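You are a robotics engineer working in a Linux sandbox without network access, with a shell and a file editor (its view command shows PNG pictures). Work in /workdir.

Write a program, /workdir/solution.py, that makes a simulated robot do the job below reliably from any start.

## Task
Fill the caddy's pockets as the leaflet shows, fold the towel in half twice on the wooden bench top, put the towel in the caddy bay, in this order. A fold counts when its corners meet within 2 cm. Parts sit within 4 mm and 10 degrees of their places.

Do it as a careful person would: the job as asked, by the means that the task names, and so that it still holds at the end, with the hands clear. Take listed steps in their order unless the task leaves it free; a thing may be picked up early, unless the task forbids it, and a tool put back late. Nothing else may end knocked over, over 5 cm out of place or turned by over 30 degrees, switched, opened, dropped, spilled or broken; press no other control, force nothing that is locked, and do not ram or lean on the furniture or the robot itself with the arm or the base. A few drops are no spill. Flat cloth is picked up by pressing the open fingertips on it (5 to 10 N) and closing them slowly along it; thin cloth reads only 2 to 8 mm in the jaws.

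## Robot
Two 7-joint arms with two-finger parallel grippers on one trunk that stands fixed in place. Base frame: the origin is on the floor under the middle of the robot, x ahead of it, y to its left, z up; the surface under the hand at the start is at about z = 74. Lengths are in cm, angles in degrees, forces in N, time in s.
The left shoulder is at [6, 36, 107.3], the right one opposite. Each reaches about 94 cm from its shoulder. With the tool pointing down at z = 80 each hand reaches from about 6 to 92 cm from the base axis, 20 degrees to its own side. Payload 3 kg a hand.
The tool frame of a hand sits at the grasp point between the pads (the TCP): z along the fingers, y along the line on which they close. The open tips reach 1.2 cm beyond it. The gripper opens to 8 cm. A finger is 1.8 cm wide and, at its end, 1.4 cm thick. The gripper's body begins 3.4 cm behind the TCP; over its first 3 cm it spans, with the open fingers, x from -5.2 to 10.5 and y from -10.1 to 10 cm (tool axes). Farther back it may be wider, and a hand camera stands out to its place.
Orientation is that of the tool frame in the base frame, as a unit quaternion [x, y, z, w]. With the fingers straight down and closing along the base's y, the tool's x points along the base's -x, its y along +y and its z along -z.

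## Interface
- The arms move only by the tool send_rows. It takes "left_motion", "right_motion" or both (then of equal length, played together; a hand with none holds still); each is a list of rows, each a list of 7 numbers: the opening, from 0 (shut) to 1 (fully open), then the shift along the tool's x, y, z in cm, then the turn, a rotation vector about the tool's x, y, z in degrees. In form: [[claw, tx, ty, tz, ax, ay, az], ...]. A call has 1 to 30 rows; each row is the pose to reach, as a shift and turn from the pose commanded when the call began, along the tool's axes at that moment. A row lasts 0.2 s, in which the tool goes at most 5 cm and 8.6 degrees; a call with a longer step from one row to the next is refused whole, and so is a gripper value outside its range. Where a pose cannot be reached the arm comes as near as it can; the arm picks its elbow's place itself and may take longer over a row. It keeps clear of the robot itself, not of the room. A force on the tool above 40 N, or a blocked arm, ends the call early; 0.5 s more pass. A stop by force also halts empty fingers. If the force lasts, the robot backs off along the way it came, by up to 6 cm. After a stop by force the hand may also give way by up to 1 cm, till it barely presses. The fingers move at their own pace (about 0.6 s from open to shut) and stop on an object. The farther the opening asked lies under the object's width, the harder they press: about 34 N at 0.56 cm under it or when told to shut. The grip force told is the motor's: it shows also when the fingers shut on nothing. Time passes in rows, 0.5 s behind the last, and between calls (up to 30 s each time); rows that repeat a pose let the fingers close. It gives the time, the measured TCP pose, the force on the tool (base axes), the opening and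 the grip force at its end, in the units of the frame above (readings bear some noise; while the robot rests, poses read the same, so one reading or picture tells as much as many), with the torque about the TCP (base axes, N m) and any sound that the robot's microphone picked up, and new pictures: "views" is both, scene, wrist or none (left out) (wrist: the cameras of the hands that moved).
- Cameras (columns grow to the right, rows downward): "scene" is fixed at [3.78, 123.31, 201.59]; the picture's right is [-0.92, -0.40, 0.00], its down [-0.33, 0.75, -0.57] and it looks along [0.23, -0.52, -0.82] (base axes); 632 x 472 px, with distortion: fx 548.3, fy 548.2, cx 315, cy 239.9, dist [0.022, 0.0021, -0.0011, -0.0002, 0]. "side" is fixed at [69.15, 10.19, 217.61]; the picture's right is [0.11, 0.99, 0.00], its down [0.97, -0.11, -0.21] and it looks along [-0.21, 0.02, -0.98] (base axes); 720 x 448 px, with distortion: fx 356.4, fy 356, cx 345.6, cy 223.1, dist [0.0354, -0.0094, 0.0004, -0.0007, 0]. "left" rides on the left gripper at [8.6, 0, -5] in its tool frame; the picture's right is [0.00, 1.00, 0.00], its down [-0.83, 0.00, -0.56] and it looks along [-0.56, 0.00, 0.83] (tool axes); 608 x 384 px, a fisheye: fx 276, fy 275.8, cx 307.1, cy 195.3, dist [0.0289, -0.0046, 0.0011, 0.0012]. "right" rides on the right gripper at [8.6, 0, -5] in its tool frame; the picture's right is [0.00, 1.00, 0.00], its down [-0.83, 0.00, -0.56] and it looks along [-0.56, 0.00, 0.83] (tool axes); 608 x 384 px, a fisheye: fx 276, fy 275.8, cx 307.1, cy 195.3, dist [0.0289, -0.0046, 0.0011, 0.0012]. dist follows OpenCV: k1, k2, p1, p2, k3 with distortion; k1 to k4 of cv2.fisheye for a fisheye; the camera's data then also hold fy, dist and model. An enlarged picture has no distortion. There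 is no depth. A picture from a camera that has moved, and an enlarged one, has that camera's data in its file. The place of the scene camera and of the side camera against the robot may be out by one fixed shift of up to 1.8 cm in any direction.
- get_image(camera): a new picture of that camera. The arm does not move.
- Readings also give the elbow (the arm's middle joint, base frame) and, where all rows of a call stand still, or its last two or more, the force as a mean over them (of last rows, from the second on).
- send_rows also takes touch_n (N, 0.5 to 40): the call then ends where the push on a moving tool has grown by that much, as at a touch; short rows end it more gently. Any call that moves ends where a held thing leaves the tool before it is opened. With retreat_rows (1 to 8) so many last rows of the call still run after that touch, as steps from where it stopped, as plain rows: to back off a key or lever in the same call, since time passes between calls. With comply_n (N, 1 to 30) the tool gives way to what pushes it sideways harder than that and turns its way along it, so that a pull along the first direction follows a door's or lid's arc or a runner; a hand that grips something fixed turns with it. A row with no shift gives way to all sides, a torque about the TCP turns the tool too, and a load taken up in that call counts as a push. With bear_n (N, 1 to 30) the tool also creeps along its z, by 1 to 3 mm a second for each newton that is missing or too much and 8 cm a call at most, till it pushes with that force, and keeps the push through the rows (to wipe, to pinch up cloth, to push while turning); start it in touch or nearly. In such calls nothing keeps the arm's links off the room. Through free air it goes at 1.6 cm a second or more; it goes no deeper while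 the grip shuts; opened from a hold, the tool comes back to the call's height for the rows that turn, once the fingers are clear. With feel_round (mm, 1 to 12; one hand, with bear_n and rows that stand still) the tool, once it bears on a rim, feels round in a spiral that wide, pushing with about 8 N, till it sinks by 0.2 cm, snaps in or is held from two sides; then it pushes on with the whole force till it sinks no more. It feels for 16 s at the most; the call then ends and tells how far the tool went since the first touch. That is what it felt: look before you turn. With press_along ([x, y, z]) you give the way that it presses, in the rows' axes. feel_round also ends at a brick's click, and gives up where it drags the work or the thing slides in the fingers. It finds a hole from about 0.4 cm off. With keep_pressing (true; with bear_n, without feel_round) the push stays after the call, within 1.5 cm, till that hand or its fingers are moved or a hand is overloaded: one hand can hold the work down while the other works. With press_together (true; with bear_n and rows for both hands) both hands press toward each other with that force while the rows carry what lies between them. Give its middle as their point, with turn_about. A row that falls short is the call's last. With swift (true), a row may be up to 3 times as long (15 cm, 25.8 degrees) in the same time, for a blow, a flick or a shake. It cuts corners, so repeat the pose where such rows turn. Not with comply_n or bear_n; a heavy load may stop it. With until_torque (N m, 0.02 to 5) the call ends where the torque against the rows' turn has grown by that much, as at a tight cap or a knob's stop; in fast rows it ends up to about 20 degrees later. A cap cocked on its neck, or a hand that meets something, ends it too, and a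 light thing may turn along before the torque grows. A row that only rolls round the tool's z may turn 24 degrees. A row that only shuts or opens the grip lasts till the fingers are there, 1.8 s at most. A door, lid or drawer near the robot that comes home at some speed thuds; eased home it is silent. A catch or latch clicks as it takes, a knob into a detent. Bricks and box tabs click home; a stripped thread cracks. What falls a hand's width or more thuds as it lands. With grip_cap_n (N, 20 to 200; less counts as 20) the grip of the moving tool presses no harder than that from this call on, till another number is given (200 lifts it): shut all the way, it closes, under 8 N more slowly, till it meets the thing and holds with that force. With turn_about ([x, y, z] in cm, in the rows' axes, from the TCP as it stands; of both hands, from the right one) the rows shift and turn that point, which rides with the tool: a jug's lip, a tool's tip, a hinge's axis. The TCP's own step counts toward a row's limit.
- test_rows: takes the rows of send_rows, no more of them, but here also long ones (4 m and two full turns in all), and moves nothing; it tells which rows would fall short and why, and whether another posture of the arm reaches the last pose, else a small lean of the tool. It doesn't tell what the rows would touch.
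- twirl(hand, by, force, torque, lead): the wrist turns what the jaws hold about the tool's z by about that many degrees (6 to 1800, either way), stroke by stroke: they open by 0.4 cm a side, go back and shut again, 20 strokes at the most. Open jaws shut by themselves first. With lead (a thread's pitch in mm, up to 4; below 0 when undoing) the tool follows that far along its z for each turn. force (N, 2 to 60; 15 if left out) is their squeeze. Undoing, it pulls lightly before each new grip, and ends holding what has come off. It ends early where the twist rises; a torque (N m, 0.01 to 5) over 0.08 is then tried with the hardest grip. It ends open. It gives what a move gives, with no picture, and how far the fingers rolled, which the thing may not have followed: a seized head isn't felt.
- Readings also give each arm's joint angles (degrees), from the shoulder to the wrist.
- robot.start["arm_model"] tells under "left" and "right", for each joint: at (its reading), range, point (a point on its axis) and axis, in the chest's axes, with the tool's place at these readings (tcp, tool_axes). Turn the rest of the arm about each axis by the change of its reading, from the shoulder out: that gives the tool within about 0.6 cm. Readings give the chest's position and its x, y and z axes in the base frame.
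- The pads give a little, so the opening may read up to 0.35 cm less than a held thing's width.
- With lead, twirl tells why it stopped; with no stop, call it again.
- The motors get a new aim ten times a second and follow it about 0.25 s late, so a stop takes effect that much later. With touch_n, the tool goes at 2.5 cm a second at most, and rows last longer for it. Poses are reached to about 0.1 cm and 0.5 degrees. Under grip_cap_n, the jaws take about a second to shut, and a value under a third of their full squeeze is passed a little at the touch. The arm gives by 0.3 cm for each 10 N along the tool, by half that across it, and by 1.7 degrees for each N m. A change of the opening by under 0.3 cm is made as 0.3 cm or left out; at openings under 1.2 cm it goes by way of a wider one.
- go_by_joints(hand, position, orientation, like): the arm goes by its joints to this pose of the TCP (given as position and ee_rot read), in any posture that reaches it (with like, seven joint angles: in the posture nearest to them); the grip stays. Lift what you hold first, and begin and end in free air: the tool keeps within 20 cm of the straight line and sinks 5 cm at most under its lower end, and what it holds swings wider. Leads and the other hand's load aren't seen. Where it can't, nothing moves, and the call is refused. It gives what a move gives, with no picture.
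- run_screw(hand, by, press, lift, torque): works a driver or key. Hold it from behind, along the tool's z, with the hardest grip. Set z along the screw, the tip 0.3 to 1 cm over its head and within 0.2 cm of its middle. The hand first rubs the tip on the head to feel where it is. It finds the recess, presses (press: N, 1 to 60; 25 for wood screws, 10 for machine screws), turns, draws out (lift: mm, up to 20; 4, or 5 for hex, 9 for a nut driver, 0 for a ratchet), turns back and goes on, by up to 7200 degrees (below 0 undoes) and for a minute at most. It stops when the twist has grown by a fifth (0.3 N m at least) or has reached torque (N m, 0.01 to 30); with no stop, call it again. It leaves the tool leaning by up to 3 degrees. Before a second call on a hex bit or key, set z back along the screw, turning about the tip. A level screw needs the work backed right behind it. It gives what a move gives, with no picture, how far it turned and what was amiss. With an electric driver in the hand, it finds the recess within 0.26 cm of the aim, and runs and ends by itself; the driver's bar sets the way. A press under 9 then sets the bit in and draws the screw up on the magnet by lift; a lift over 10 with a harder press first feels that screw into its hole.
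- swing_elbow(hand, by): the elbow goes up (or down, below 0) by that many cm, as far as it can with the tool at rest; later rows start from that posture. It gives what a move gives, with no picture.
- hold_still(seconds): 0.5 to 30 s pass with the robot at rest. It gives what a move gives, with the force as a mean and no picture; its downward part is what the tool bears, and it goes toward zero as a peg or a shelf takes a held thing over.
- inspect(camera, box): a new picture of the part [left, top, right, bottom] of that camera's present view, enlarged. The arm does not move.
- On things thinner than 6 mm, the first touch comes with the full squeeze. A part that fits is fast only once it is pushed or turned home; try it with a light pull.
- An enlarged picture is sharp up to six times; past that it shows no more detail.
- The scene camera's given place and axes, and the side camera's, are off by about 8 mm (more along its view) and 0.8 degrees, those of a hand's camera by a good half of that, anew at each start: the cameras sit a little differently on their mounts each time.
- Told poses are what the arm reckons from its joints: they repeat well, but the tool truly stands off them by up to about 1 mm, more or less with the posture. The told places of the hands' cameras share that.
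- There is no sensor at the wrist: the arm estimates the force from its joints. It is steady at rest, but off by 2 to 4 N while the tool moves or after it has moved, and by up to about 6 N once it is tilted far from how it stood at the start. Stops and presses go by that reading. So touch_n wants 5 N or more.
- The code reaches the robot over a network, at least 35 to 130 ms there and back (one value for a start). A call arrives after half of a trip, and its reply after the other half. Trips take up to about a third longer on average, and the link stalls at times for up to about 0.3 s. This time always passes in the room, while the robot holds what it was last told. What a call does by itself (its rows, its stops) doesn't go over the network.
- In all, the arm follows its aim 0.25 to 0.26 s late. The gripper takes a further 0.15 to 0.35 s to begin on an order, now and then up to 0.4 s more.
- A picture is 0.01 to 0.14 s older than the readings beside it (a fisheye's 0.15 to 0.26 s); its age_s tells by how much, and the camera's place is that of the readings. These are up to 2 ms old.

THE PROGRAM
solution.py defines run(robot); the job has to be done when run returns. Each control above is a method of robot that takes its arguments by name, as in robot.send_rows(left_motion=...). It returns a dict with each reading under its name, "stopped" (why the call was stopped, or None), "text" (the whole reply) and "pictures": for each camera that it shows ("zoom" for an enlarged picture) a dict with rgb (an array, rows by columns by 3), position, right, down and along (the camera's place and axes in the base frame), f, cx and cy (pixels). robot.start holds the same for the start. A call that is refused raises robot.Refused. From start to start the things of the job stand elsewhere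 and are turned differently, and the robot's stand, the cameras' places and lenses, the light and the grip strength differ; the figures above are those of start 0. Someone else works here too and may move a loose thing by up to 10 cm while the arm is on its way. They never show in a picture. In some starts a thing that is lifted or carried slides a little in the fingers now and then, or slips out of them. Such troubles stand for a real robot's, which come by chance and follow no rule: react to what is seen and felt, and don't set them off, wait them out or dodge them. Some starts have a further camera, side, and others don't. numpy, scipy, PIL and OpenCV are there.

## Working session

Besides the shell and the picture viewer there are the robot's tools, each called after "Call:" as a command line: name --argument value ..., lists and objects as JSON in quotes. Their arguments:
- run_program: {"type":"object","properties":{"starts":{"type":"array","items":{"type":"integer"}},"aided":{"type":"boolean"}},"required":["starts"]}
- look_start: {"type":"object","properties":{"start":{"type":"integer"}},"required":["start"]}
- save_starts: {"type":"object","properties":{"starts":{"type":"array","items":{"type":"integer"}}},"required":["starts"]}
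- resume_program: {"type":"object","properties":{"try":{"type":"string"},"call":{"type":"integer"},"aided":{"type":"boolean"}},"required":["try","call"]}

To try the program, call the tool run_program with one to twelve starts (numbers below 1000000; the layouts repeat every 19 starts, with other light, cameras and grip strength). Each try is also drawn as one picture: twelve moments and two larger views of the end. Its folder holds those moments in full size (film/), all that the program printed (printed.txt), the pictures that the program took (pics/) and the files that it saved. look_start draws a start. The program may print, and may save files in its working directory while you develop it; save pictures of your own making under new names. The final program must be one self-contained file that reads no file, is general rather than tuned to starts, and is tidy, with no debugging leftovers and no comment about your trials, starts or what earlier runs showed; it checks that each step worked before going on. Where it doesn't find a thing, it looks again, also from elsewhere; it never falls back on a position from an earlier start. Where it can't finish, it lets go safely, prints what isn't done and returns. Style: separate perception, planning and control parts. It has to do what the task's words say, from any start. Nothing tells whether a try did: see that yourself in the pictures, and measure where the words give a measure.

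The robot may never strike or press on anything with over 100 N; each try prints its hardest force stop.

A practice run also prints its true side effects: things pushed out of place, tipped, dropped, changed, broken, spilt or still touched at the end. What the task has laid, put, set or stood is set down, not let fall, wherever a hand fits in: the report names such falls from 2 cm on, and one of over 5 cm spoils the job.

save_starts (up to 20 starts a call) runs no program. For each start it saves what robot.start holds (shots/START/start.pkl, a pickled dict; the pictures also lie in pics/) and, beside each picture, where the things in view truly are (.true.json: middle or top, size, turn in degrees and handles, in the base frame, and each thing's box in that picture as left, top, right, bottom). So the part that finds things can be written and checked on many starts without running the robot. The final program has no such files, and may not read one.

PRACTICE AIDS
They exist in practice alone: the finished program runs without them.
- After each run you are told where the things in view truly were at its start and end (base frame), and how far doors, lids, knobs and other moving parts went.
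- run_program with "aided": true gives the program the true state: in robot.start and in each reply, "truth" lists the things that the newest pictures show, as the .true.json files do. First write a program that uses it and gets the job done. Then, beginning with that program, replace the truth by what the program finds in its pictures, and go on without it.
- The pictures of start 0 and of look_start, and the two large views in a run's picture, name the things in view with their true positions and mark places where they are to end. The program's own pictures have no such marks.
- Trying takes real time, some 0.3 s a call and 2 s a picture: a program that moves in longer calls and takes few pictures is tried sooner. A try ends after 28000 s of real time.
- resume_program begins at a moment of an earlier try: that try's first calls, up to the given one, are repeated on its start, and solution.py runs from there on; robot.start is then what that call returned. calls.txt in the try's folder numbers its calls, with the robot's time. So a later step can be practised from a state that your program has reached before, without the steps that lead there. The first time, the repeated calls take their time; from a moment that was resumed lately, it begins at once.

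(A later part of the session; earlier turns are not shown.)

```bash
cd /workdir && cat src/f_control.py src/g_parts.py src/z_run.py r_t1.py r_x.py mk.sh lg.py
```

```text
# ======================================================================================
# Control: the arms and their cameras
# ======================================================================================

HANDS = ('left', 'right')


class Stuck(Exception):
    """A step of the job cannot be done."""


@dataclass
class Step:
    """A corner of a hand's path. What is left out stays as it is."""
    pose: Pose = None
    opening: float = None
    rows: int = 1           # at least so many rows are taken to get there


class Arms:
    """The robot's controls, in terms of poses in the base frame."""

    def __init__(self, robot):
        self.robot, self.reply = robot, robot.start
        self.openings = {hand: min(self.width(hand), OPEN) for hand in HANDS}
        self.mounts = {hand: Mount() for hand in HANDS}
        self.reach = {}

    def pose(self, hand):
        return Pose(self.reply[f'{hand}_position'], Rotation.from_quat(self.reply[f'{hand}_ee_rot']).as_matrix())

    def width(self, hand):
        return self.reply[f'{hand}_width']

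    def force(self, hand):
        return vec(*self.reply.get(f'{hand}_mean force', self.reply[f'{hand}_wrist_force']))

    def _rows(self, hand, poses, openings):
        start, spin, rows = self.pose(hand).inv(), np.zeros(3), []
        for pose, opening in zip(poses, openings):
            short_way = rotvec(start.R @ pose.R)
            spin = min((short_way, short_way - 360 * unit(short_way)), key=lambda way: np.linalg.norm(way - spin))
            rows.append([float(value) for value in (np.clip(opening / OPEN, 0, 1), *(start @ pose).p, *spin)])
        return rows

    def follow(self, paths, speed=4.5, spin=7.5, **options):
        """Lead one or both hands through their steps together. Tells whether they got to the end.

        speed (cm) and spin (degrees) limit each row; the options are those of send_rows.
        """
        poses, openings = {h: [self.pose(h)] for h in paths}, {h: [self.openings[h]] for h in paths}
        for steps in zip(*paths.values()):
            ends = {h: step.pose or poses[h][-1] for h, step in zip(paths, steps)}
            count = int(np.ceil(max([step.rows for step in steps]
                                    + [np.linalg.norm(ends[h].p - poses[h][-1].p) / speed for h in paths]
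                                    + [turn_between(h, poses[h][-1], ends[h]) / spin for h in paths])))
            for hand, step in zip(paths, steps):
                poses[hand] += steps_between(hand, poses[hand][-1], ends[hand], count)
                last = openings[hand][-1]
                openings[hand] += list(np.linspace(last, last if step.opening is None else step.opening, count + 1)[1:])
        total = len(next(iter(poses.values()))) - 1
        for rows in np.array_split(np.arange(1, total + 1), (total + 29) // 30):
            part = slice(rows[0], rows[-1] + 1)
            motions = {f'{h}_motion': self._rows(h, poses[h][part], openings[h][part]) for h in paths}
            try:
                self.reply = self.robot.send_rows(**motions, **options)
            except self.robot.Refused:
                LOG('REFUSED', __import__('sys').exc_info()[1])  # DEV
                return False
            self.openings.update({h: openings[h][rows[-1]] for h in paths})
            gaps = [self.pose(h).gap(poses[h][rows[-1]]) for h in paths]
            if VERBOSE or self.reply['stopped']: LOG('  ', self.reply['time_s'], (self.reply['stopped'] or '')[:110], *[f'{h[0]} {self.pose(h).p} F{self.force(h)} w{self.width(h)}' for h in paths], np.round(gaps, 2).tolist())  # DEV
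            if self.reply['stopped'] or any(gap[0] > (3.0 if 'bear_n' in options else 0.8) or gap[1] > 4 for gap in gaps):
                if not self.reply['stopped']: LOG('   SHORT', np.round(gaps, 2).tolist(), [poses[h][rows[-1]] for h in paths], self.reply['text'][-420:].replace('\n', ' | '))  # DEV
                return False
        return True

    def go(self, hand, *poses, opening=None, **options):
        return self.follow({hand: [Step(pose, opening) for pose in poses]}, **options)

    def go_by_joints(self, hand, pose):
        """Go to a pose in whatever posture reaches it. Tells whether the hand got there."""
        try:
            self.reply = self.robot.go_by_joints(hand=hand, position=pose.p.tolist(),
                                                 orientation=Rotation.from_matrix(pose.R).as_quat().tolist())
        except self.robot.Refused:
            return False
        return self.pose(hand).gap(pose)[0] < 1.0

    def set_jaws(self, hand, opening):
        """Open or shut the jaws where the hand is, and return the width that they come to."""
        self.follow({hand: [Step(opening=opening)]})
        return self.width(hand)

    def can_reach(self, hand, pose):
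        """Does the arm get to a pose by way of a point above it?"""
        key = (hand, *(pose.p / 3).round(), *(pose.R.ravel() * 6).round())
        if key not in self.reach:
            start = self.pose(hand)
            above = Pose((*pose.p[:2], max(pose.p[2], TABLE + 14)), pose.R)
            poses = steps_between(hand, start, above, 2 + int(turn_between(hand, start, above) / 45)) + [pose]
            try:
                answer = self.robot.test_rows(**{f'{hand}_motion': self._rows(hand, poses, [OPEN] * len(poses))})
                self.reach[key] = 'every row is in reach' in answer['text']
            except self.robot.Refused:
                self.reach[key] = False
            if not self.reach[key]: LOG('   out of reach', pose, 'from', start, len(poses), answer['text'][:330].replace('\n', ' | '))  # DEV
        return self.reach[key]

    def _view(self, hand, picture):
        return View(picture, self.mounts[hand], self.pose(hand), self.width(hand))

    def look(self, hand):
        reply = self.robot.get_image(camera=hand)
        self.truth = reply.get('truth')  # DEV
        return self._view(hand, reply['pictures'][hand])

    def look_closer(self, hand, view, points):
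        """An enlarged picture of some points in the hand camera's present view."""
        uv, (rows, cols) = view.project(points), view.raw.shape[:2]
        middle, half = (uv.min(0) + uv.max(0)) / 2, max(np.ptp(uv, axis=0).max() / 2 + 15, 50)
        box = np.clip([*(middle - half), *(middle + half)], 0, [cols - 1, rows - 1] * 2)
        return self._view(hand, self.robot.inspect(camera=hand, box=[int(edge) for edge in box])['pictures']['zoom'])


# ======================================================================================
# The job, first step: the parts go into their pockets
# ======================================================================================

WIDE_SEARCH = (1.5, 1.0, 0.6, 0.4, 0.25, 0.2)
PARKING = {'left': Pose((36, 62, 106), tool_turn(0)), 'right': Pose((36, -45, 106), tool_turn(0))}


class Kitting:
    """Fills the caddy's pockets with the right hand."""
    hand = 'right'

    def __init__(self, arms):
        self.arms, self.scene, self.planner = arms, None, None

    # ---- looking

    def fly(self, end, opening=None, load=None):
        """Move over everything to a pose; load is a part in the jaws and its grip."""
        start = self.arms.pose(self.hand)
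        points = hand_points(OPEN)
        if load:
            points = np.vstack([points, load[1].frame.inv()(part_points(load[0].kind))])
        relief = Relief(self.scene, without=load[:1] if load else ())
        up, across, _ = flight(self.hand, start, end, relief, points)
        return self.arms.follow({self.hand: [Step(up), Step(across, opening)]})

    def view_from(self, target, yaw, slant, distance):
        pose = viewpoint(self.hand, target, yaw, slant, distance)
        if self.scene and self.scene.clutter is not None:
            self.fly(pose, OPEN)
        else:
            self.arms.go(self.hand, pose, opening=OPEN)
        return self.arms.look(self.hand)

    def sight_caddy(self):
        """A picture from above that shows the caddy, and the caddy's rough pose."""
        for y in (-12, 10, -34):
            view = self.view_from(vec(50, y, TABLE), 0, 20, 42)
            if self.scene is None:
                balance_colours(view)
            caddy = spot_caddy(view)
            if caddy:
                return view, caddy
        raise Stuck('the caddy was not found')

    def survey(self, side=0.0):
        """Look at the caddy and the spares from five sides and bring the scene up to date."""
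        first, caddy = self.sight_caddy()
        middle = caddy((0, -20, 2)) + side * Y
        views = [first] + [self.view_from(middle + offset, *angles) for offset, *angles in
                           (((0, 0, 0), -60, 40, 32), ((-9, -1, 0), 30, 12, 27),
                            ((0, -2, 0), 90, 48, 32), ((11, -1, 0), 130, 15, 27))]
        if self.scene is None:
            self.scene = Scene(calibrate(views, caddy))
            self.scene.leaflet = find_leaflet(views, self.scene.caddy)
            self.planner = MovePlanner(self.hand, self.scene, functools.partial(self.arms.can_reach, self.hand))
        else:
            self.scene.move_caddy(refit_caddy(views, caddy, [], WIDE_SEARCH)[0])
        scene = self.scene
        scene.board = find_board(views, scene.caddy)
        known = [rated(fit_level(part, views, (0.5, 0.3, 0.2)), views) if scene.is_home(part)
                 else polish(part, views, scene)[1] for part in scene.parts]
        scene.parts = [part for part in known if part.quality > 0.4]
        missing = [kind for kind, _, _ in POCKETS]
        for part in scene.parts:
            missing.remove(part.kind)
        if missing:
            y = scene.caddy.p[1]
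            scene.parts += find_parts(views, missing, scene, (26, y - 52 + min(side, 0), TABLE + 0.3),
                                      (80, y + 15 + max(side, 0), TABLE + 9))
        map_benches(views, scene)
        LOG('survey', scene.caddy, 'mount', self.arms.mounts['right'].error, *[f'\n    {p.kind.name} {p.centre} T{p.tilt:.0f} y{heading(p.pose.R[:, 0]):.0f} q{p.quality:.2f} {"home" * scene.is_home(p)}' for p in scene.parts])  # DEV

    def examine(self, part):
        """Look at a part from both its ends and from above. Tells whether it is still there."""
        along = heading(part.pose.R[:, 2] if part.tilt > 10 else part.pose.R[:, 1])
        middle = middle_yaw(self.hand, part.centre)
        yaws = sorted((middle + wrap(along + offset - middle) for offset in (0, 180)),
                      reverse=yaw_and_lean(self.hand, self.arms.pose(self.hand))[0] > middle)
        views = [self.view_from(part.centre, yaw, slant, 21)
                 for yaw, slant in ((yaws[0], 45), (np.mean(yaws), 20), (yaws[1], 45))]
        seen = fit_part(part.kind, part.centre, views, self.scene, [part])
        LOG('examined', part.kind.name, seen.centre, f'T{seen.tilt:.0f} q{seen.quality:.2f}', seen.pose, 'moved', np.round(seen.pose.gap(part.pose), 2), TRUE(self.arms, seen))  # DEV
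        part.pose, part.sunk, part.examined = seen.pose, seen.sunk, seen.quality > 0.4
        return part.examined

    def choose_part(self, pocket):
        """The part that is to go into a pocket: one that stands upright and near it, if there is a choice."""
        for side in (0, -15, 15, None):
            spares = [p for p in self.scene.parts if p.kind is pocket[0] and not self.scene.is_home(p)]
            if spares or side is None:
                goal = self.scene.goal(pocket).p
                return min(spares, key=lambda p: p.tilt + np.linalg.norm(p.centre - goal), default=None)
            self.survey(side)

    # ---- handling

    def take(self, move):
        """Grip a part, after a last look at it. Tells whether it is in the jaws."""
        arms, hand, part, stop = self.arms, self.hand, move.part, move.take
        hover = stop.tool.shifted(7 * way_in(stop.tool))
        if not self.fly(hover, stop.opening):
            return False
        view = arms.look(hand)
        seen = rated(fit_level(part, [view], (0.6, 0.3, 0.2)), [view])
        shift = np.linalg.norm(seen.centre - part.centre)
        LOG('hover', seen.centre - part.centre, f'turn {seen.pose.gap(part.pose)[1]:.1f} q{seen.quality:.2f}', TRUE(arms, seen))  # DEV
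        if seen.quality < (0.15 if part.examined else 0.3) or shift > 0.7:
            return False
        tool = seen.pose @ part.pose.inv() @ stop.tool if seen.quality > 0.35 else stop.tool
        arms.go(hand, tool.shifted(7 * way_in(tool)))
        arms.go(hand, tool, touch_n=8)
        if np.linalg.norm(arms.pose(hand).p - tool.p) < 0.4:
            width = arms.set_jaws(hand, 0)
            LOG('gripped', width, 'of', move.grip.width, 'off', arms.pose(hand).p - tool.p, arms.force(hand))  # DEV
            if abs(width - move.grip.width + 0.15) < 0.5:
                return True
            arms.set_jaws(hand, stop.opening)
        arms.go(hand, hover, speed=2)
        return False

    def measure_grip(self, move):
        """The grip as the camera shows it, or None if the part is gone; the caddy is checked on the way."""
        arms, hand, kind = self.arms, self.hand, move.part.kind
        if arms.width(hand) < 1.0:
            return None
        view = arms.look(hand)
        held = move.grip.frame.inv()
        close = arms.look_closer(hand, view, (view.tool @ held)(kind.corners))
        quality, fitted = fit_held(kind, held, [close])
        LOG('held', fitted.p - held.p, f'pitch {rotvec(fitted.R @ held.R.T)[1]:.1f} q{quality:.2f} w{arms.width(hand)}', TRUE(arms, Part(kind, view.tool @ fitted)))  # DEV
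        if move.pocket:
            parts = [Part(kind, view.tool @ fitted)] + [part for part in self.scene.parts if part is not move.part]
            caddy, share = refit_caddy([view], self.scene.caddy, parts)
            LOG('caddy', caddy.p - self.scene.caddy.p, f'{heading(caddy.R[:, 0]):.2f} q{share:.2f}')  # DEV
            if share < 0.3:
                caddy, share = refit_caddy([view], spot_caddy(view) or caddy, parts, WIDE_SEARCH)
            if share >= 0.3:
                self.scene.move_caddy(caddy)
        return replace(move.grip, frame=fitted.inv()) if quality > 0.25 else move.grip

    def carry(self, move):
        """Bring a held part over its destination, planning anew if it has turned in the jaws."""
        for _ in range(3):
            self.fly(move.leave.tool, load=(move.part, move.grip))
            grip = self.measure_grip(move)
            if grip is None:
                return None
            move = self.planner.revised(move, grip, self.arms.pose(self.hand)) or replace(move, grip=grip, pocket=None)
            tool = self.arms.pose(self.hand)
            if np.linalg.norm((tool.p - move.leave.tool.p)[:2]) < 1.0 and tool.gap(move.leave.tool)[1] < 10:
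                break
        return move

    def seat(self, move):
        """Lower a held part into its pocket. Tells whether it went in."""
        arms, hand = self.arms, self.hand
        in_caddy = self.scene.caddy.inv() @ move.leave.part
        drop = (move.leave.tool.p - move.leave.part(move.grip.frame.p))[2]
        depth = FOAM_TOP - CADDY_FLOOR

        def tool_at(height):
            return (self.scene.caddy @ in_caddy @ move.grip.frame).shifted(Z * height)

        for _ in range(3):
            arms.go(hand, Pose((*tool_at(0).p[:2], arms.pose(hand).p[2]), tool_at(0).R), tool_at(depth + 0.7), speed=2)
            move.grip = self.measure_grip(move)
            if move.grip is None:
                return False
            arms.go(hand, tool_at(depth + 0.4))
            arms.go(hand, tool_at(drop), speed=0.4, touch_n=7)
            if arms.pose(hand).p[2] - tool_at(0).p[2] > 0.9:
                p0 = arms.pose(hand).p  # DEV
                arms.follow({hand: [Step(rows=3)]}, bear_n=8, feel_round=4)
                LOG('FEEL', move.part.kind.name, 'depth', round(p0[2] - tool_at(0).p[2], 2), 'went', arms.pose(hand).p - p0, [l for l in arms.reply['text'].split('\n') if 'fe' in l or 'stop' in l])  # DEV
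            short = arms.pose(hand).p[2] - tool_at(drop).p[2]
            LOG('seat short', round(short, 2), arms.pose(hand).p - tool_at(drop).p, arms.force(hand))  # DEV
            if short + drop < 0.9:
                return True
        arms.go(hand, tool_at(depth + 1))
        return False

    def let_go(self, move):
        arms, hand = self.arms, self.hand
        arms.set_jaws(hand, arms.width(hand) + 0.85)
        arms.go(hand, arms.pose(hand).shifted(5 * Z), speed=2)

    def set_down(self, move):
        self.arms.go(self.hand, move.leave.tool.shifted(Z), speed=2)
        self.arms.go(self.hand, move.leave.tool.shifted(-0.05 * Z), speed=0.3, touch_n=6)
        self.let_go(move)
        move.part.pose, move.part.sunk, move.part.examined = move.leave.part, 0.0, False

    def perform(self, move):
        """Carry out a move. Tells whether the part is seen to be where it should be afterwards."""
        move = self.take(move) and self.carry(move)
        if not move:
            return False
        part, pocket = move.part, move.pocket
        if pocket and not self.seat(move):
            move = move.grip and self.planner.revised(replace(move, pocket=None), move.grip, self.arms.pose(self.hand))
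            move = move and self.carry(move)
            if not move:
                return False
            pocket = None
        if not pocket:
            self.set_down(move)
            return self.examine(part)
        self.let_go(move)
        view = self.arms.look(self.hand)
        part.pose, part.sunk = self.scene.goal(pocket), FOAM_TOP - CADDY_FLOOR
        self.scene.move_caddy(refit_caddy([view], self.scene.caddy, self.scene.parts)[0])
        seen = rated(fit_level(part, [view], (0.5, 0.3, 0.2)), [view])
        LOG('placed', part.kind.name, seen.centre - part.centre, f'q{seen.quality:.2f}', TRUE(self.arms, seen))  # DEV
        return seen.quality > 0.3 and self.scene.holds(pocket, seen)

    def clear_the_row(self):
        """Stand up the parts that lie close to the pockets while there is still room to grip them."""
        for part in list(self.scene.parts):
            if part.tilt > 25 and (self.scene.caddy.inv()(part.centre))[1] > -19.5 and self.examine(part):
                move = self.planner.move_part(part, None)
                if move and not self.perform(move):
                    return self.survey()

    def fill(self, pocket):
        """Bring a part into a pocket, by as many moves and new looks as it takes."""
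        patience = 8
        while patience > 0 and not self.scene.is_filled(pocket):
            part = self.choose_part(pocket)
            if self.scene.is_filled(pocket) or part is None:
                return
            there = part.tilt < 3 or part.examined or self.examine(part)
            move = there and self.planner.next_move(part, pocket)
            patience -= 4 if move is None else 1
            if not (move and self.perform(move)):
                LOG('NO MOVE' if move is None else 'FAILED', part.kind.name)  # DEV
                self.survey()

    def run(self):
        """Fill all pockets, and return the names of the parts that are not in them in the end."""
        self.arms.go('left', PARKING['left'])
        self.survey()
        self.clear_the_row()
        for _ in range(2):
            for pocket in POCKETS:
                self.fill(pocket)
            self.survey()
            missing = [pocket[0].name for pocket in POCKETS if not self.scene.is_filled(pocket)]
            if not missing:
                break
        return missing


def run(robot):
    arms = Arms(robot)
    LOG('missing', Kitting(arms).run(), arms.reply['time_s'])  # DEV

def quick_scene(arms):
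    k = Kitting(arms); arms.go('left', PARKING['left'])
    first, caddy = k.sight_caddy(); middle = caddy((0, -20, 2))
    views = [first] + [k.view_from(middle + offset, *angles) for offset, *angles in (((0, 0, 0), -60, 40, 32), ((0, -2, 0), 90, 48, 32), ((11, -1, 0), 130, 15, 27))]
    scene = Scene(calibrate(views, caddy)); scene.leaflet = find_leaflet(views, scene.caddy)
    f = Cloth(arms, scene); f.prepare(); arms.wall = f.wall
    pickle.dump((scene.caddy.p, scene.caddy.R, scene.leaflet and scene.leaflet.p, scene.bare, scene.clutter, f.wall, {h: (m.error, m.gain) for h, m in arms.mounts.items()}), open('state.pkl', 'wb'))
    return f
def restore(arms, run):
    p, R, leaf, bare, clutter, wall, mounts = pickle.load(open(f'/workdir/runs/{run}/state.pkl', 'rb'))
    scene = Scene(Pose(p, R), leaflet=None if leaf is None else Pose(leaf), bare=bare, clutter=clutter)
    for h, (e, g) in mounts.items(): arms.mounts[h].error, arms.mounts[h].gain = e, g
    f = Cloth(arms, scene); f.note_caddy(scene.caddy); arms.wall = f.wall; f.edges = [30.42]
    return f
def variant():
    n = int(open('/workdir/variant.txt').read()); open('/workdir/variant.txt', 'w').write(str(n + 1)); return n
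def run(robot):
    arms = Arms(robot); cloth = quick_scene(arms); cloth.cap = 290
    s = Spreading(cloth)
    try:
        pinches = s.run(); LOG('SPREAD', arms.reply['time_s'])
    except Stuck as e: LOG('STUCK', e)
    except Exception: LOG(__import__('traceback').format_exc())
cat r_t1.py r_x.py > r_run.py; python build.py r_run.py; echo 0 > variant.txt
import sys,re
run=sys.argv[1]; mode=sys.argv[2]
for s in sys.argv[3:]:
    print('\n==',s,end=' ')
    on=mode!='f'
    for l in open(f'runs/{run}_start{s}/log.txt'):
        l=re.sub(r'^\[\d+\] ','',l.rstrip()).replace('np.float64','').replace(', ',',')
        l=re.sub(r' +',' ',l).replace('[ ','[').replace(' ]',']')
        if l.startswith('SPREAD'): on=True
        if mode=='s' and l.startswith('SPREAD'): print(l); break
        if not on or l.startswith('prepared'): continue
        if l.startswith('#'):
            if mode=='a': print(l[:260])
            else: (print(l.split()[0],end=' ') if 'area' in l else 0)
        elif l.startswith('sweep'): print(re.sub(r' lean [0-3] ',' ',re.sub(r'\[(\d+)\.\d* (\d+)\.\d*\]',r'\1,\2',l[6:])).replace('left','L').replace('right','R').replace('yaw ','y'),end=' ')
        elif l.startswith('stretched'): m=re.findall(r'\(([\d.]+),',l); print('SPAN',m[-1] if m else '',end=' ')
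        elif l.startswith('tips'): print('T'+str(re.findall(r'\(([\d.]+),array',l)).replace("'",'').replace(' ',''),end=' ')
        elif l.startswith('took'): print(l[5].upper()+'air',*l.split()[2:],end=' ')
        elif l.startswith('round'): print('\n '+l[6:].replace('None False','-'),end=' ')
        elif l.startswith(('put','choice','trail')): print(l[:70],end=' ')
        else: print('\n  '+l[:170],end=' ')
```

```bash
cd /workdir && cat src/a_head.py; cat kin.py t27.py; cat mont.py; ls runs/096_start59 runs/096_start66
```

```text
"""Kit a pit caddy: fill its pockets as the leaflet shows, fold the towel twice, lay it in the bay.

Lengths are in cm, angles in degrees, forces in N; poses are in the robot's base frame.
"""
import copy
import functools
import itertools
from dataclasses import dataclass, field, replace

import cv2
import numpy as np
from scipy import ndimage
from scipy.spatial import ConvexHull
from scipy.spatial.transform import Rotation
import pickle, time, os  # DEV
np.set_printoptions(precision=2, suppress=True, linewidth=200)  # DEV
cv2.setNumThreads(1)  # DEV
T0 = time.time()  # DEV
def LOG(*a):  # DEV
    with open('log.txt', 'a') as f: print(f'[{time.time() - T0:.0f}]', *a, file=f)  # DEV


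# ======================================================================================
# Geometry
# ======================================================================================

X, Y, Z = np.eye(3)


def vec(*values):
    return np.array(values, float)


def unit(v):
    v = np.asarray(v, float)
    return v / (np.linalg.norm(v, axis=-1, keepdims=True) + 1e-12)


def turn(axis, degrees):
    """Rotation matrix about an axis."""
    return Rotation.from_rotvec(unit(axis) * np.radians(degrees)).as_matrix()


def rotvec(matrix):
    """Rotation vector of a matrix, in degrees."""
    return Rotation.from_matrix(matrix).as_rotvec(degrees=True)


def heading(v):
    return float(np.degrees(np.arctan2(v[1], v[0])))


def angle_between(a, b):
    return float(np.degrees(np.arccos(np.clip(unit(a) @ unit(b), -1, 1))))


def wrap(degrees, period=360.0):
    return (degrees + period / 2) % period - period / 2


class Pose:
    """A rigid transform: rotation matrix R and position p."""

    def __init__(self, p=(0, 0, 0), R=np.eye(3)):
        self.p, self.R = np.array(p, float), np.array(R, float)

    def __matmul__(self, other):
        return Pose(self.p + self.R @ other.p, self.R @ other.R)

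    def __call__(self, points):
        return np.asarray(points, float) @ self.R.T + self.p

    def __repr__(self): return f'<{self.p} yaw {heading(self.R[:, 0]):.1f} z {self.R[:, 2]}>'  # DEV
    def inv(self):
        return Pose(-self.R.T @ self.p, self.R.T)

    def shifted(self, shift):
        return Pose(self.p + shift, self.R)

    def nudged(self, step):
        """Moved by a shift and a rotation vector (radians), both along its own axes."""
        return self @ Pose(step[:3], Rotation.from_rotvec(step[3:]).as_matrix())

    def towards(self, other, share):
        spin = Rotation.from_rotvec(share * rotvec(self.R.T @ other.R), degrees=True)
        return Pose(self.p + share * (other.p - self.p), self.R @ spin.as_matrix())

    def gap(self, other):
        """Distance and angle to another pose."""
        return np.linalg.norm(self.p - other.p), np.linalg.norm(rotvec(self.R.T @ other.R))
VERBOSE = False  # DEV
def TRUE(arms, part):  # DEV
    names = {'servo': 'spare servo', 'motor': 'spare motor', 'cell': 'purple cell'}  # DEV
    c = part.pose((part.kind.corners.min(0) + part.kind.corners.max(0)) / 2)  # DEV
    T = [t for t in getattr(arms, 'truth', None) or [] if t['name'] == names.get(part.kind.name, part.kind.name)]  # DEV
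    t = min(T, key=lambda t: np.linalg.norm(c - t['centre']), default=None)  # DEV
    return f"| err {c - t['centre']} T{part.tilt:.1f}/{t['tilt']} y{wrap(heading(part.pose.R[:, 0]) - t['yaw']):.1f}" if t else ''  # DEV
SHOWN = []  # DEV
def TOWEL(arms):  # DEV
    t = [t for t in getattr(arms, 'truth', None) or [] if t['name'] == 'towel']  # DEV
    return np.array(t[0]['own_corners']) if t else None  # DEV
def SHOW(arms, view=None, o=None):  # DEV
    if view is None: view = arms.look('left')  # DEV
    C = TOWEL(arms); k = 1.0  # DEV
    im = np.clip(sample(view.rgb, view.project(BENCH_GRID)), 0, 255).astype(np.uint8)  # DEV
    px = lambda p: (int(round((p[1] + 20) / CELL_CM)), int(round((p[0] - 24) / CELL_CM)))  # DEV
    for p in o.points if o else []: im[min(px(p)[1], 299), min(px(p)[0], 599)] = (0, 255, 255)  # DEV
    for c in o.corners if o else []: cv2.putText(im, f'{c.doubt:.1f}', px(c.tip + 2 * c.outward), 0, .35, (0, 0, 0), 1)  # DEV
    for i, c in enumerate(C if C is not None else []): cv2.putText(im, str(i + 1), px(c + (1, -.8, 0)), 0, .4, (0, 200, 0) if c[2] < 76 else (0, 0, 255), 1)  # DEV
    y0 = int((getattr(arms, 'wall', 23) + 10) / CELL_CM); im = im[:250, y0:y0 + 320].copy(); n = len(SHOWN); SHOWN.append(n)  # DEV
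    cv2.putText(im, str(n), (3, 14), 0, .5, (255, 0, 255), 2); cv2.imwrite(f'o{n:02d}.png', im[..., ::-1])  # DEV
    LOG(f'#{n}', arms.reply['time_s'], None if C is None else C.tolist(), f'area {o.area:.0f} {o.corners}' if o else '')  # DEV
def MARK(arms, tag, *more):  # DEV
    if tag[0].islower(): arms.look('left')  # DEV
    C = TOWEL(arms)  # DEV
    if C is None: return LOG('@', tag, 'unseen')  # DEV
    d = lambda i, j: round(float(np.linalg.norm(C[i] - C[j])), 1)  # DEV
    LOG('@', tag, f'pairs {d(0, 1)} {d(2, 3)} max {max(d(i, j) for i in range(4) for j in range(i))}', C.tolist(), *more)  # DEV
def REL(arms, tag):  # DEV
    C = TOWEL(arms)  # DEV
    if C is None: return LOG('@', tag, 'unseen')  # DEV
    d = lambda i, j: round(float(np.linalg.norm(C[i] - C[j])), 1)  # DEV
    LOG('@', tag, f'| pairs {d(0, 1)} {d(2, 3)} max {max(d(i, j) for i in range(4) for j in range(i))}', C[0, :2].round(1).tolist(), (C - C[0] * (1, 1, 0) - (0, 0, 74)).round(1).tolist())  # DEV
def TIPSHOW(arms, view, spot):  # DEV
    im = np.clip(view.rgb, 0, 255).astype(np.uint8).copy(); C = TOWEL(arms); n = len(SHOWN); SHOWN.append(n)  # DEV
    for s in spot: cv2.circle(im, tuple(int(v) for v in view.project(s)), 5, (0, 255, 255), 2)  # DEV
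    for i, c in enumerate(C if C is not None else []): cv2.putText(im, str(i + 1), tuple(int(v) for v in view.project(c) + (-4, 4)), 0, .5, (0, 200, 0), 2)  # DEV
    cv2.imwrite(f'o{n:02d}.png', im[:, 104:504, ::-1]); LOG(f'#{n}', arms.reply['time_s'], spot, None if C is None else C.tolist())  # DEV
import numpy as np, pickle
from scipy.spatial.transform import Rotation as Rot
from scipy.optimize import least_squares
d=pickle.load(open('/workdir/shots/0/start.pkl','rb')); M=d['arm_model']; C=np.array(d['chest position'])
def fk(h,q):
    m=M[h]; R=np.eye(3); t=np.zeros(3); pts=[]
    for a,p,ax,qq in zip(m['at'],m['point'],m['axis'],q):
        p=np.array(p); pts.append(R@p+t+C); r=Rot.from_rotvec(np.radians(qq-a)*np.array(ax)/np.linalg.norm(ax)).as_matrix()
        t=R@(p-r@p)+t; R=R@r
    return R@m['tcp']+t+C, R@np.array(m['tool_axes']).T, np.array(pts)
def ik(h,p,R,q0=None):
    m=M[h]; lo,hi=np.array(m['range']).T; q0=np.clip(m['at'] if q0 is None else q0,lo+1,hi-1)
    def f(q):
        a,b,_=fk(h,q); return np.r_[a-p,Rot.from_matrix(R.as_matrix().T@b).as_rotvec()*20,(q[2]-0)*1e-3]
    s=least_squares(f,q0,bounds=(lo,hi)); return s.x,np.linalg.norm(s.fun[:6])
exec(open('dev.py').read())
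import kin
def chain(h, poses, q=None):
    out=[]
    for name,P in poses:
        if q is None: q,e=kin.ik(h,P.p,Rotation.from_matrix(P.R)); last=P
        else:
            for S in steps_between(h,last,P,6): q,e=kin.ik(h,S.p,Rotation.from_matrix(S.R),q)
            last=P
        out.append(f'{name} {e:.0f} {q.round().astype(int)[[0,3,4,5,6]]}')
    print(*out)
for h,s in (('right',-1),('left',1)):
  for x0,y0 in ((41,26),(52,26),(41,3)):
    for yaw,pitch in ((97,-100),(110,-100),(110,-110),(120,-100)):
        print(h,x0,y0,yaw,pitch,end=': ')
        Yw=-s*yaw; R=tool_turn(Yw,pitch); p=vec(x0,y0,102)
        chain(h,[('park',Pose((40,s*40,106),tool_turn(-s*90))),('look',Pose(p-22*R[:,2]*(1,1,0)+2*Z,tool_turn(Yw,-62))),('below',Pose(p-5*Z,R)),('take',Pose(p,R))][:])
import sys,glob
from PIL import Image, ImageDraw
def mont(files,out,n=3,w=600,rot=0,label=True):
    ims=[]
    for f in files:
        im=Image.open(f).convert('RGB') if isinstance(f,str) else Image.fromarray(f)
        if rot: im=im.rotate(rot,expand=True)
        im=im.resize((w,int(im.height*w/im.width)),Image.LANCZOS)
        if label and isinstance(f,str): ImageDraw.Draw(im).text((3,3),f.split('/')[-1][:-4],fill=(255,0,255),font_size=16)
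        ims.append(im)
    h=max(i.height for i in ims); m=(len(ims)+n-1)//n
    M=Image.new('RGB',(w*min(n,len(ims)),h*m))
    for i,im in enumerate(ims): M.paste(im,((i%n)*w,(i//n)*h))
    M.save(out,quality=90)
if __name__=='__main__':
    mont(sys.argv[5:],sys.argv[1],int(sys.argv[2]),int(sys.argv[3]),int(sys.argv[4]))
runs/096_start59:
calls.txt
film
film.png
log.txt
o00.png
o01.png
o02.png
o03.png
o04.png
o05.png
o06.png
o07.png
o08.png
o09.png
o10.png
o11.png
o12.png
o13.png
o14.png
o15.png
o16.png
o17.png
o18.png
o19.png
o20.png
o21.png
o22.png
o23.png
o24.png
o25.png
o26.png
o27.png
o28.png
o29.png
o30.png
o31.png
o32.png
o33.png
o34.png
o35.png
o36.png
o37.png
o38.png
o39.png
o40.png
o41.png
o42.png
o43.png
o44.png
o45.png
o46.png
o47.png
o48.png
o49.png
pics
printed.txt
solution.py
state.pkl

runs/096_start66:
calls.txt
film
film.png
log.txt
o00.png
o01.png
o02.png
o03.png
o04.png
o05.png
o06.png
o07.png
o08.png
o09.png
o10.png
o11.png
o12.png
o13.png
o14.png
o15.png
o16.png
o17.png
o18.png
o19.png
o20.png
o21.png
o22.png
o23.png
o24.png
o25.png
o26.png
o27.png
o28.png
o29.png
o30.png
o31.png
o32.png
o33.png
o34.png
o35.png
o36.png
o37.png
o38.png
o39.png
o40.png
o41.png
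o42.png
o43.png
o44.png
o45.png
o46.png
o47.png
o48.png
o49.png
o50.png
o51.png
o52.png
o53.png
o54.png
o55.png
o56.png
o57.png
pics
printed.txt
solution.py
state.pkl
```

```bash
cd /workdir && python lg.py 096 s 58 59 66 | cut -c1-900; python mont.py v/m.png 4 320 0 runs/096_start59/o2[4-7].png runs/096_start66/o1[4-7].png
```

```text
== 58 #0 
 47.8 None 0 #1 L 41,39 y-65 w0.23 T[0.32] Rair 0.2 length 40.7 [1.9,-0.0,1.7] 
   SHORT [[16.68,16.43],[3.0,37.92]] [<[38.89 61.99 108.] yaw 90.0 z [0. -0. -1.]>,<[38.89 23.24 108.] yaw -90.0 z [-0. 0. -1.]>] ht_elbow: [35.68,-36.09,120.9] | right han 
   SHORT [[9.47,36.83]] [<[38.23 21.59 115.56] yaw -82.6 z [-0. 0. -1.]>] .2 | right_joint angles: [163.8,-65.2,-90.6,109.6,-61.8,44.8,-8.3] | right_elbow: [35.9,-36.1,120. put down left #7 
 105.9 None 0 #8 L 51,63 y-29 w0.59 T[1.87] T[0.22] 
   SHORT [[4.25,0.24]] [<[49.4 23.8 104.13] yaw 110.0 z [-0.34 0.93 0.17]>] 63.6,-98.7,-93.2,102.0,16.8,26.4,-113.9] | right_elbow: [38.19,-36.91,102.09] | right hand out o Rair 8.0 length 38.8 [1.5,-0.2,-0.7] 
   SHORT [[10.83,0.24]] [<[53.2 13.35 98.11] yaw 110.0 z [-0.34 0.93 0.17]>] ght_joint angles: [163.6,-98.7,-93.1,102.1,16.9,26.3,-113.9] | right_elbow: [38.19,-36.91,102.0 T[1.83] T[0.26] 
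   SHORT [[4.08,0.82]] [<[49.03 23.32 104.35] yaw 110.0 z [-0.34 0.93 0.17]>] int angles: [163.8,-98.3,-93.1,102.6,15.6,26.1,-112.8] | right_elbow: [38.3,-36.79,102.29] | r Rair 8.0 length 38.7 [1.7,-0.4,-0.1] 
   SHORT [[11.63,0.19]] [<[52.83 12.87 98.33] yaw 110.0 z [-0.34 0.93 0.17]>] ight_joint angles: [163.7,-99.0,-92.7,103.0,15.9,25.1,-113.4] | right_elbow: [38.21,-36.8,102. T[2.63,2.4] T[0.09] Rair 0.2 length 38.9 [1.8,-0.1,0.6] 
   SHORT [[23.56,27.46],[5.36,48.69]] [<[38.86 60.14 108.] yaw 90.0 z [-0. -0. -1.]>,<[38.86 23.24 108.] yaw -90.0 z [0. 0. -1.]>] ght_elbow: [37.6,-36.69,115.6] | right ha 
   SHORT [[9.45,47.18]] [<[40.94 22.46 115.19] yaw -80.6 z [-0. 0. -1.]>] | right_joint angles: [163.7,-74.1,-91.1,107.8,-64.3,37.8,-14.6] | right_elbow: [37.51,-36.59,115. put down left #36 
 225.2 None 0 #37 L 45,28 y-21 w0.31 T[0.99] T[1.0] T[0.81] T[0.94] T[1.03] T[0.94] put down left 
  STUCK time cap 
== 59 #0 
 46.9 None 0 #1 L 61,41 y-115 w0.73 T[0.07] Rair 0.25 length 34.1 [2.0,0.1,1.4] T[0.24] Lair 0.28 length 38.7 [2.0,0.1,-0.0] T[1.9,1.01] T[1.24,0.18] Rair 0.2 length 38.8 [1.8,0.1,-0.5] T[0.08] Lair 0.2 length 40.3 [2.3,0.0,0.6] SPAN 45.5 #26 choice [] #27 
 208.4 None 0 #28 L 41,47 y-102 w0.25 T[0.57] Rair 0.2 length 39.7 [2.5,-0.3,-1.1] 
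   SHORT [[17.33,17.41],[3.18,40.39]] [<[38.86 60.97 108.] yaw 90.0 z [-0. -0. -1.]>,<[38.86 23.23 108.] yaw -90.0 z [0. 0. -1.]>] : [35.9,-36.19,120.41] | right hand out o 
   SHORT [[9.5,39.07]] [<[38.53 21.81 115.52] yaw -82.0 z [-0. 0. -1.]>] 1 | right_joint angles: [163.8,-64.7,-91.9,109.8,-60.0,41.3,-10.4] | right_elbow: [35.9,-36.09,120. put down left #34 
 264.8 None 0 #35 L 42,61 y-135 w0.76 T[0.27,0.39] Rair 0.2 length 37.5 [1.4,0.0,-1.2] T[2.13] T[0.29] Lair 0.2 length 41.8 [1.2,-0.0,-2.9] SPAN 45.8 
  STUCK time cap 
== 66 #0 
 45.8 None 0 #1 L 54,39 y-126 w0.65 T[1.67,5.35] T[1.37,0.14] Rair 0.19 length 29.3 [1.5,0.1,-1.5] T[0.25] Lair 0.19 length 39.4 [2.4,-0.2,-1.7] SPAN 45.9 #16 choice [] #17 
 156.0 None 1 #18 L 39,57 y-107 w0.19 T[0.41] Rair 0.19 length 43.1 [0.6,-1.3,-1.5] 
   SHORT [[39.17,32.69],[12.96,61.02]] [<[38.92 74.37 108.] yaw 90.0 z [0. -0. -1.]>,<[38.92 33.17 108.] yaw -90.0 z [0.01 0.02 -1.]>] ght_elbow: [37.99,-36.79,113.71] | ri 
   SHORT [[9.42,57.39]] [<[44.07 22.76 114.4] yaw -78.0 z [-0. 0. -1.]>] right_joint angles: [163.7,-80.8,-92.5,105.4,-59.6,30.4,-26.8] | right_elbow: [38.31,-36.91,111.99] put down left #24 
 213.2 None 0 #25 L 50,71 y-41 w0.23 T[0.32,0.78] Rair 0.19 length 41.8 [1.0,-1.3,-1.5] 
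   SHORT [[49.97,42.17],[11.57,83.51]] [<[38.92 73. 108.] yaw 90.0 z [0. -0. -1.]>,<[38.92 33.17 108.] yaw -90.0 z [0.01 0.02 -1.]>] bow: [38.59,-36.9,107.81] | right hand  
   SHORT [[9.54,67.86]] [<[42.75 23.44 113.77] yaw -73.3 z [-0. 0. -1.]>] right_joint angles: [163.7,-90.7,-91.2,107.1,-56.4,26.0,-37.8] | right_elbow: [38.59,-36.89,106.78 put down left #31 
 272.6 None 0 #32 L 37,53 y-82 w1.1 T[0.14] Rair 0.23 length 31.7 [1.8,0.1,0.9] T[1.27] T[1.56] T[1.98] T[1.72] T[2.15] put down right 
  STUCK time cap 
```

View /workdir/v/m.png

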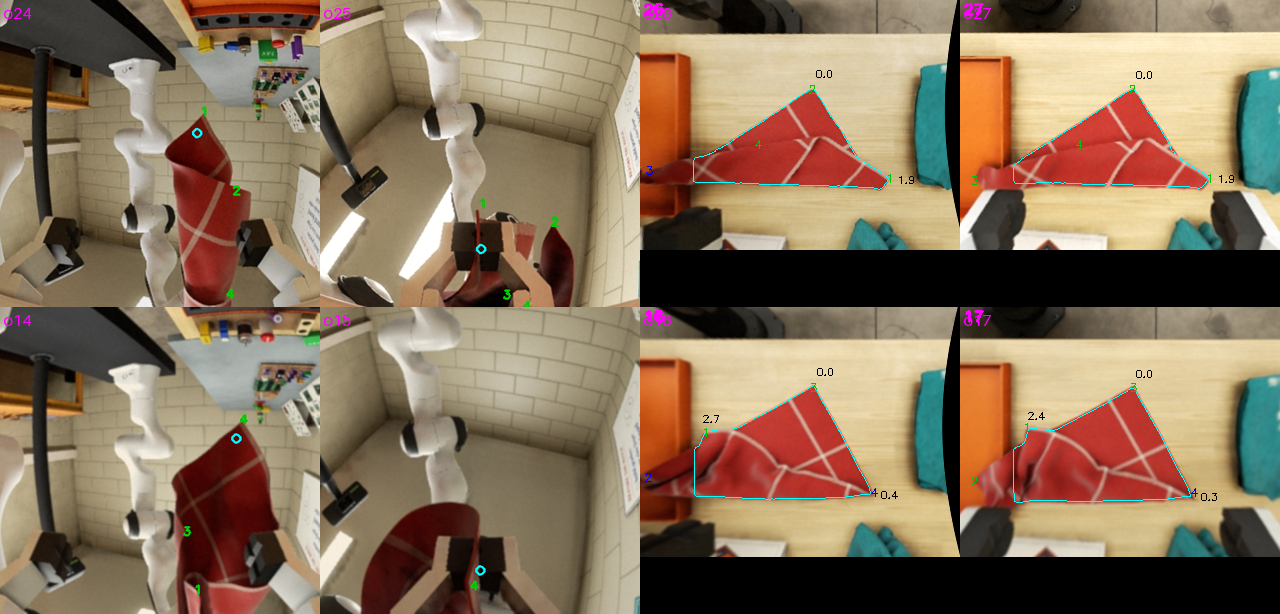

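```bash
cd /workdir && grep -A1 -B3 tips runs/096_start58/log.txt | tail -22 | cut -c1-230; grep -B3 tips runs/096_start66/log.txt | tail -10 | cut -c1-230; python mont.py v/m.png 4 330 180 runs/096_start58/o{38,39,40,41}.png runs/096_start66/o{42,43,44,45}.png
```

```text
[887] tips [(1.0, array([ 44.52,  16.4 , 102.04]))]
[901] #46 266.5 [array([ 42.24,  18.53, 109.37])] [[46.4, 18.8, 142.4], [37.3, 14.8, 128.7], [43.4, 17.6, 106.7], [48.7, 16.8, 114.5]]
[912] #47 269.1 [array([ 42.01,  18.44, 103.55])] [[46.4, 18.8, 137.0], [37.3, 15.0, 123.3], [43.2, 17.9, 101.3], [48.4, 16.9, 109.1]]
[919] #48 270.8 [array([ 43.24,  19.21, 104.76])] [[46.4, 18.8, 137.0], [37.3, 15.0, 123.3], [43.3, 17.7, 101.3], [48.5, 16.9, 109.1]]
[926] #49 272.7 [array([ 42.07,  17.57, 103.27])] [[46.4, 18.8, 137.0], [37.3, 15.1, 123.2], [43.2, 17.7, 101.3], [48.5, 16.9, 109.1]]
[926] tips [(0.81, array([ 43.42,  15.86, 103.82]))]
[940] #50 276.3 [array([ 43.65,  19.03, 110.79])] [[46.3, 19.6, 142.2], [40.3, 12.1, 128.7], [44.0, 17.4, 106.8], [48.8, 19.1, 114.5]]
[952] #51 278.9 [array([ 43.88,  19.11, 102.62])] [[46.3, 19.7, 135.4], [40.4, 12.3, 121.9], [44.1, 17.4, 99.9], [48.9, 19.2, 107.7]]
[959] #52 280.6 [array([ 44.15,  19.24, 101.28])] [[46.3, 19.7, 135.4], [40.4, 12.2, 121.9], [44.1, 17.3, 99.9], [48.9, 19.2, 107.7]]
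[966] #53 282.5 [array([ 42.95,  18.25, 102.95])] [[46.3, 19.7, 135.4], [40.4, 12.3, 121.8], [44.0, 17.3, 99.9], [48.8, 19.2, 107.7]]
[966] tips [(0.94, array([ 44.49,  16.58, 102.4 ]))]
[980] #54 286.0 [array([ 42.05,  18.45, 109.41])] [[46.4, 18.8, 142.4], [37.5, 15.4, 128.5], [43.3, 17.2, 106.6], [48.2, 17.0, 114.5]]
[989] #55 288.4 [array([ 41.97,  18.42, 103.16])] [[46.3, 18.8, 136.9], [37.4, 15.6, 123.1], [43.2, 17.5, 101.2], [48.1, 17.3, 109.0]]
[997] #56 290.1 [array([ 43.43,  19.21, 104.7 ])] [[46.3, 18.8, 136.9], [37.5, 15.5, 123.1], [43.2, 17.3, 101.2], [48.2, 17.2, 109.0]]
[1006] #57 292.2 [array([ 41.97,  17.5 , 102.76])] [[46.3, 18.8, 136.9], [37.5, 15.5, 123.0], [43.2, 17.4, 101.2], [48.1, 17.2, 109.0]]
[1006] tips [(1.03, array([ 43.64,  15.38, 103.53]))]
[1021] #58 296.0 [array([ 43.67,  19.04, 110.69])] [[46.3, 19.6, 142.1], [40.2, 12.4, 128.7], [44.1, 17.0, 106.7], [48.5, 19.2, 114.5]]
[1032] #59 298.7 [array([ 43.81,  19.09, 102.56])] [[46.3, 19.7, 135.4], [40.2, 12.5, 121.9], [44.1, 17.2, 99.9], [48.5, 19.2, 107.7]]
[1040] #60 300.6 [array([ 44.29,  19.25, 101.28])] [[46.3, 19.6, 135.4], [40.2, 12.5, 121.9], [44.2, 17.1, 99.9], [48.6, 19.2, 107.7]]
[1048] #61 302.7 [array([ 42.87,  18.18, 103.1 ])] [[46.2, 19.6, 135.5], [40.2, 12.5, 121.9], [44.1, 17.1, 100.0], [48.5, 19.2, 107.8]]
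[1048] tips [(0.94, array([ 44.6 ,  16.27, 102.44]))]
[1058] put down left
--
[1220] #51 350.3 [array([ 43.24,  20.44, 104.23])] [[44.2, 21.6, 100.2], [54.2, 26.1, 111.8], [44.4, 19.9, 141.8], [51.0, 21.6, 122.9]]
[1225] #52 351.9 [array([ 43.69,  20.58, 102.58])] [[44.2, 21.1, 100.2], [53.9, 26.6, 111.8], [44.4, 19.9, 141.8], [51.0, 21.9, 122.9]]
[1233] #53 354.1 [array([ 43.96,  20.02, 106.15])] [[44.2, 21.3, 100.2], [53.8, 26.5, 111.8], [44.4, 20.0, 141.8], [50.9, 21.8, 122.9]]
[1233] tips [(1.72, array([ 44.21,  21.93, 104.29]))]
--
[1252] #55 360.2 [array([ 43.69,  20.27, 103.02])] [[44.9, 21.2, 98.6], [55.9, 21.0, 110.2], [44.4, 19.9, 140.3], [51.1, 18.3, 121.4]]
[1258] #56 362.0 [array([ 44.43,  20.  , 105.05])] [[45.2, 21.3, 98.6], [56.1, 19.9, 110.2], [44.4, 19.9, 140.3], [51.0, 17.8, 121.4]]
[1266] #57 364.2 [array([ 43.83,  20.02, 100.77])] [[45.0, 21.2, 98.6], [56.0, 20.4, 110.2], [44.4, 19.9, 140.2], [51.0, 18.0, 121.3]]
[1266] tips [(2.15, array([ 44.2 ,  20.81, 102.98]))]
```

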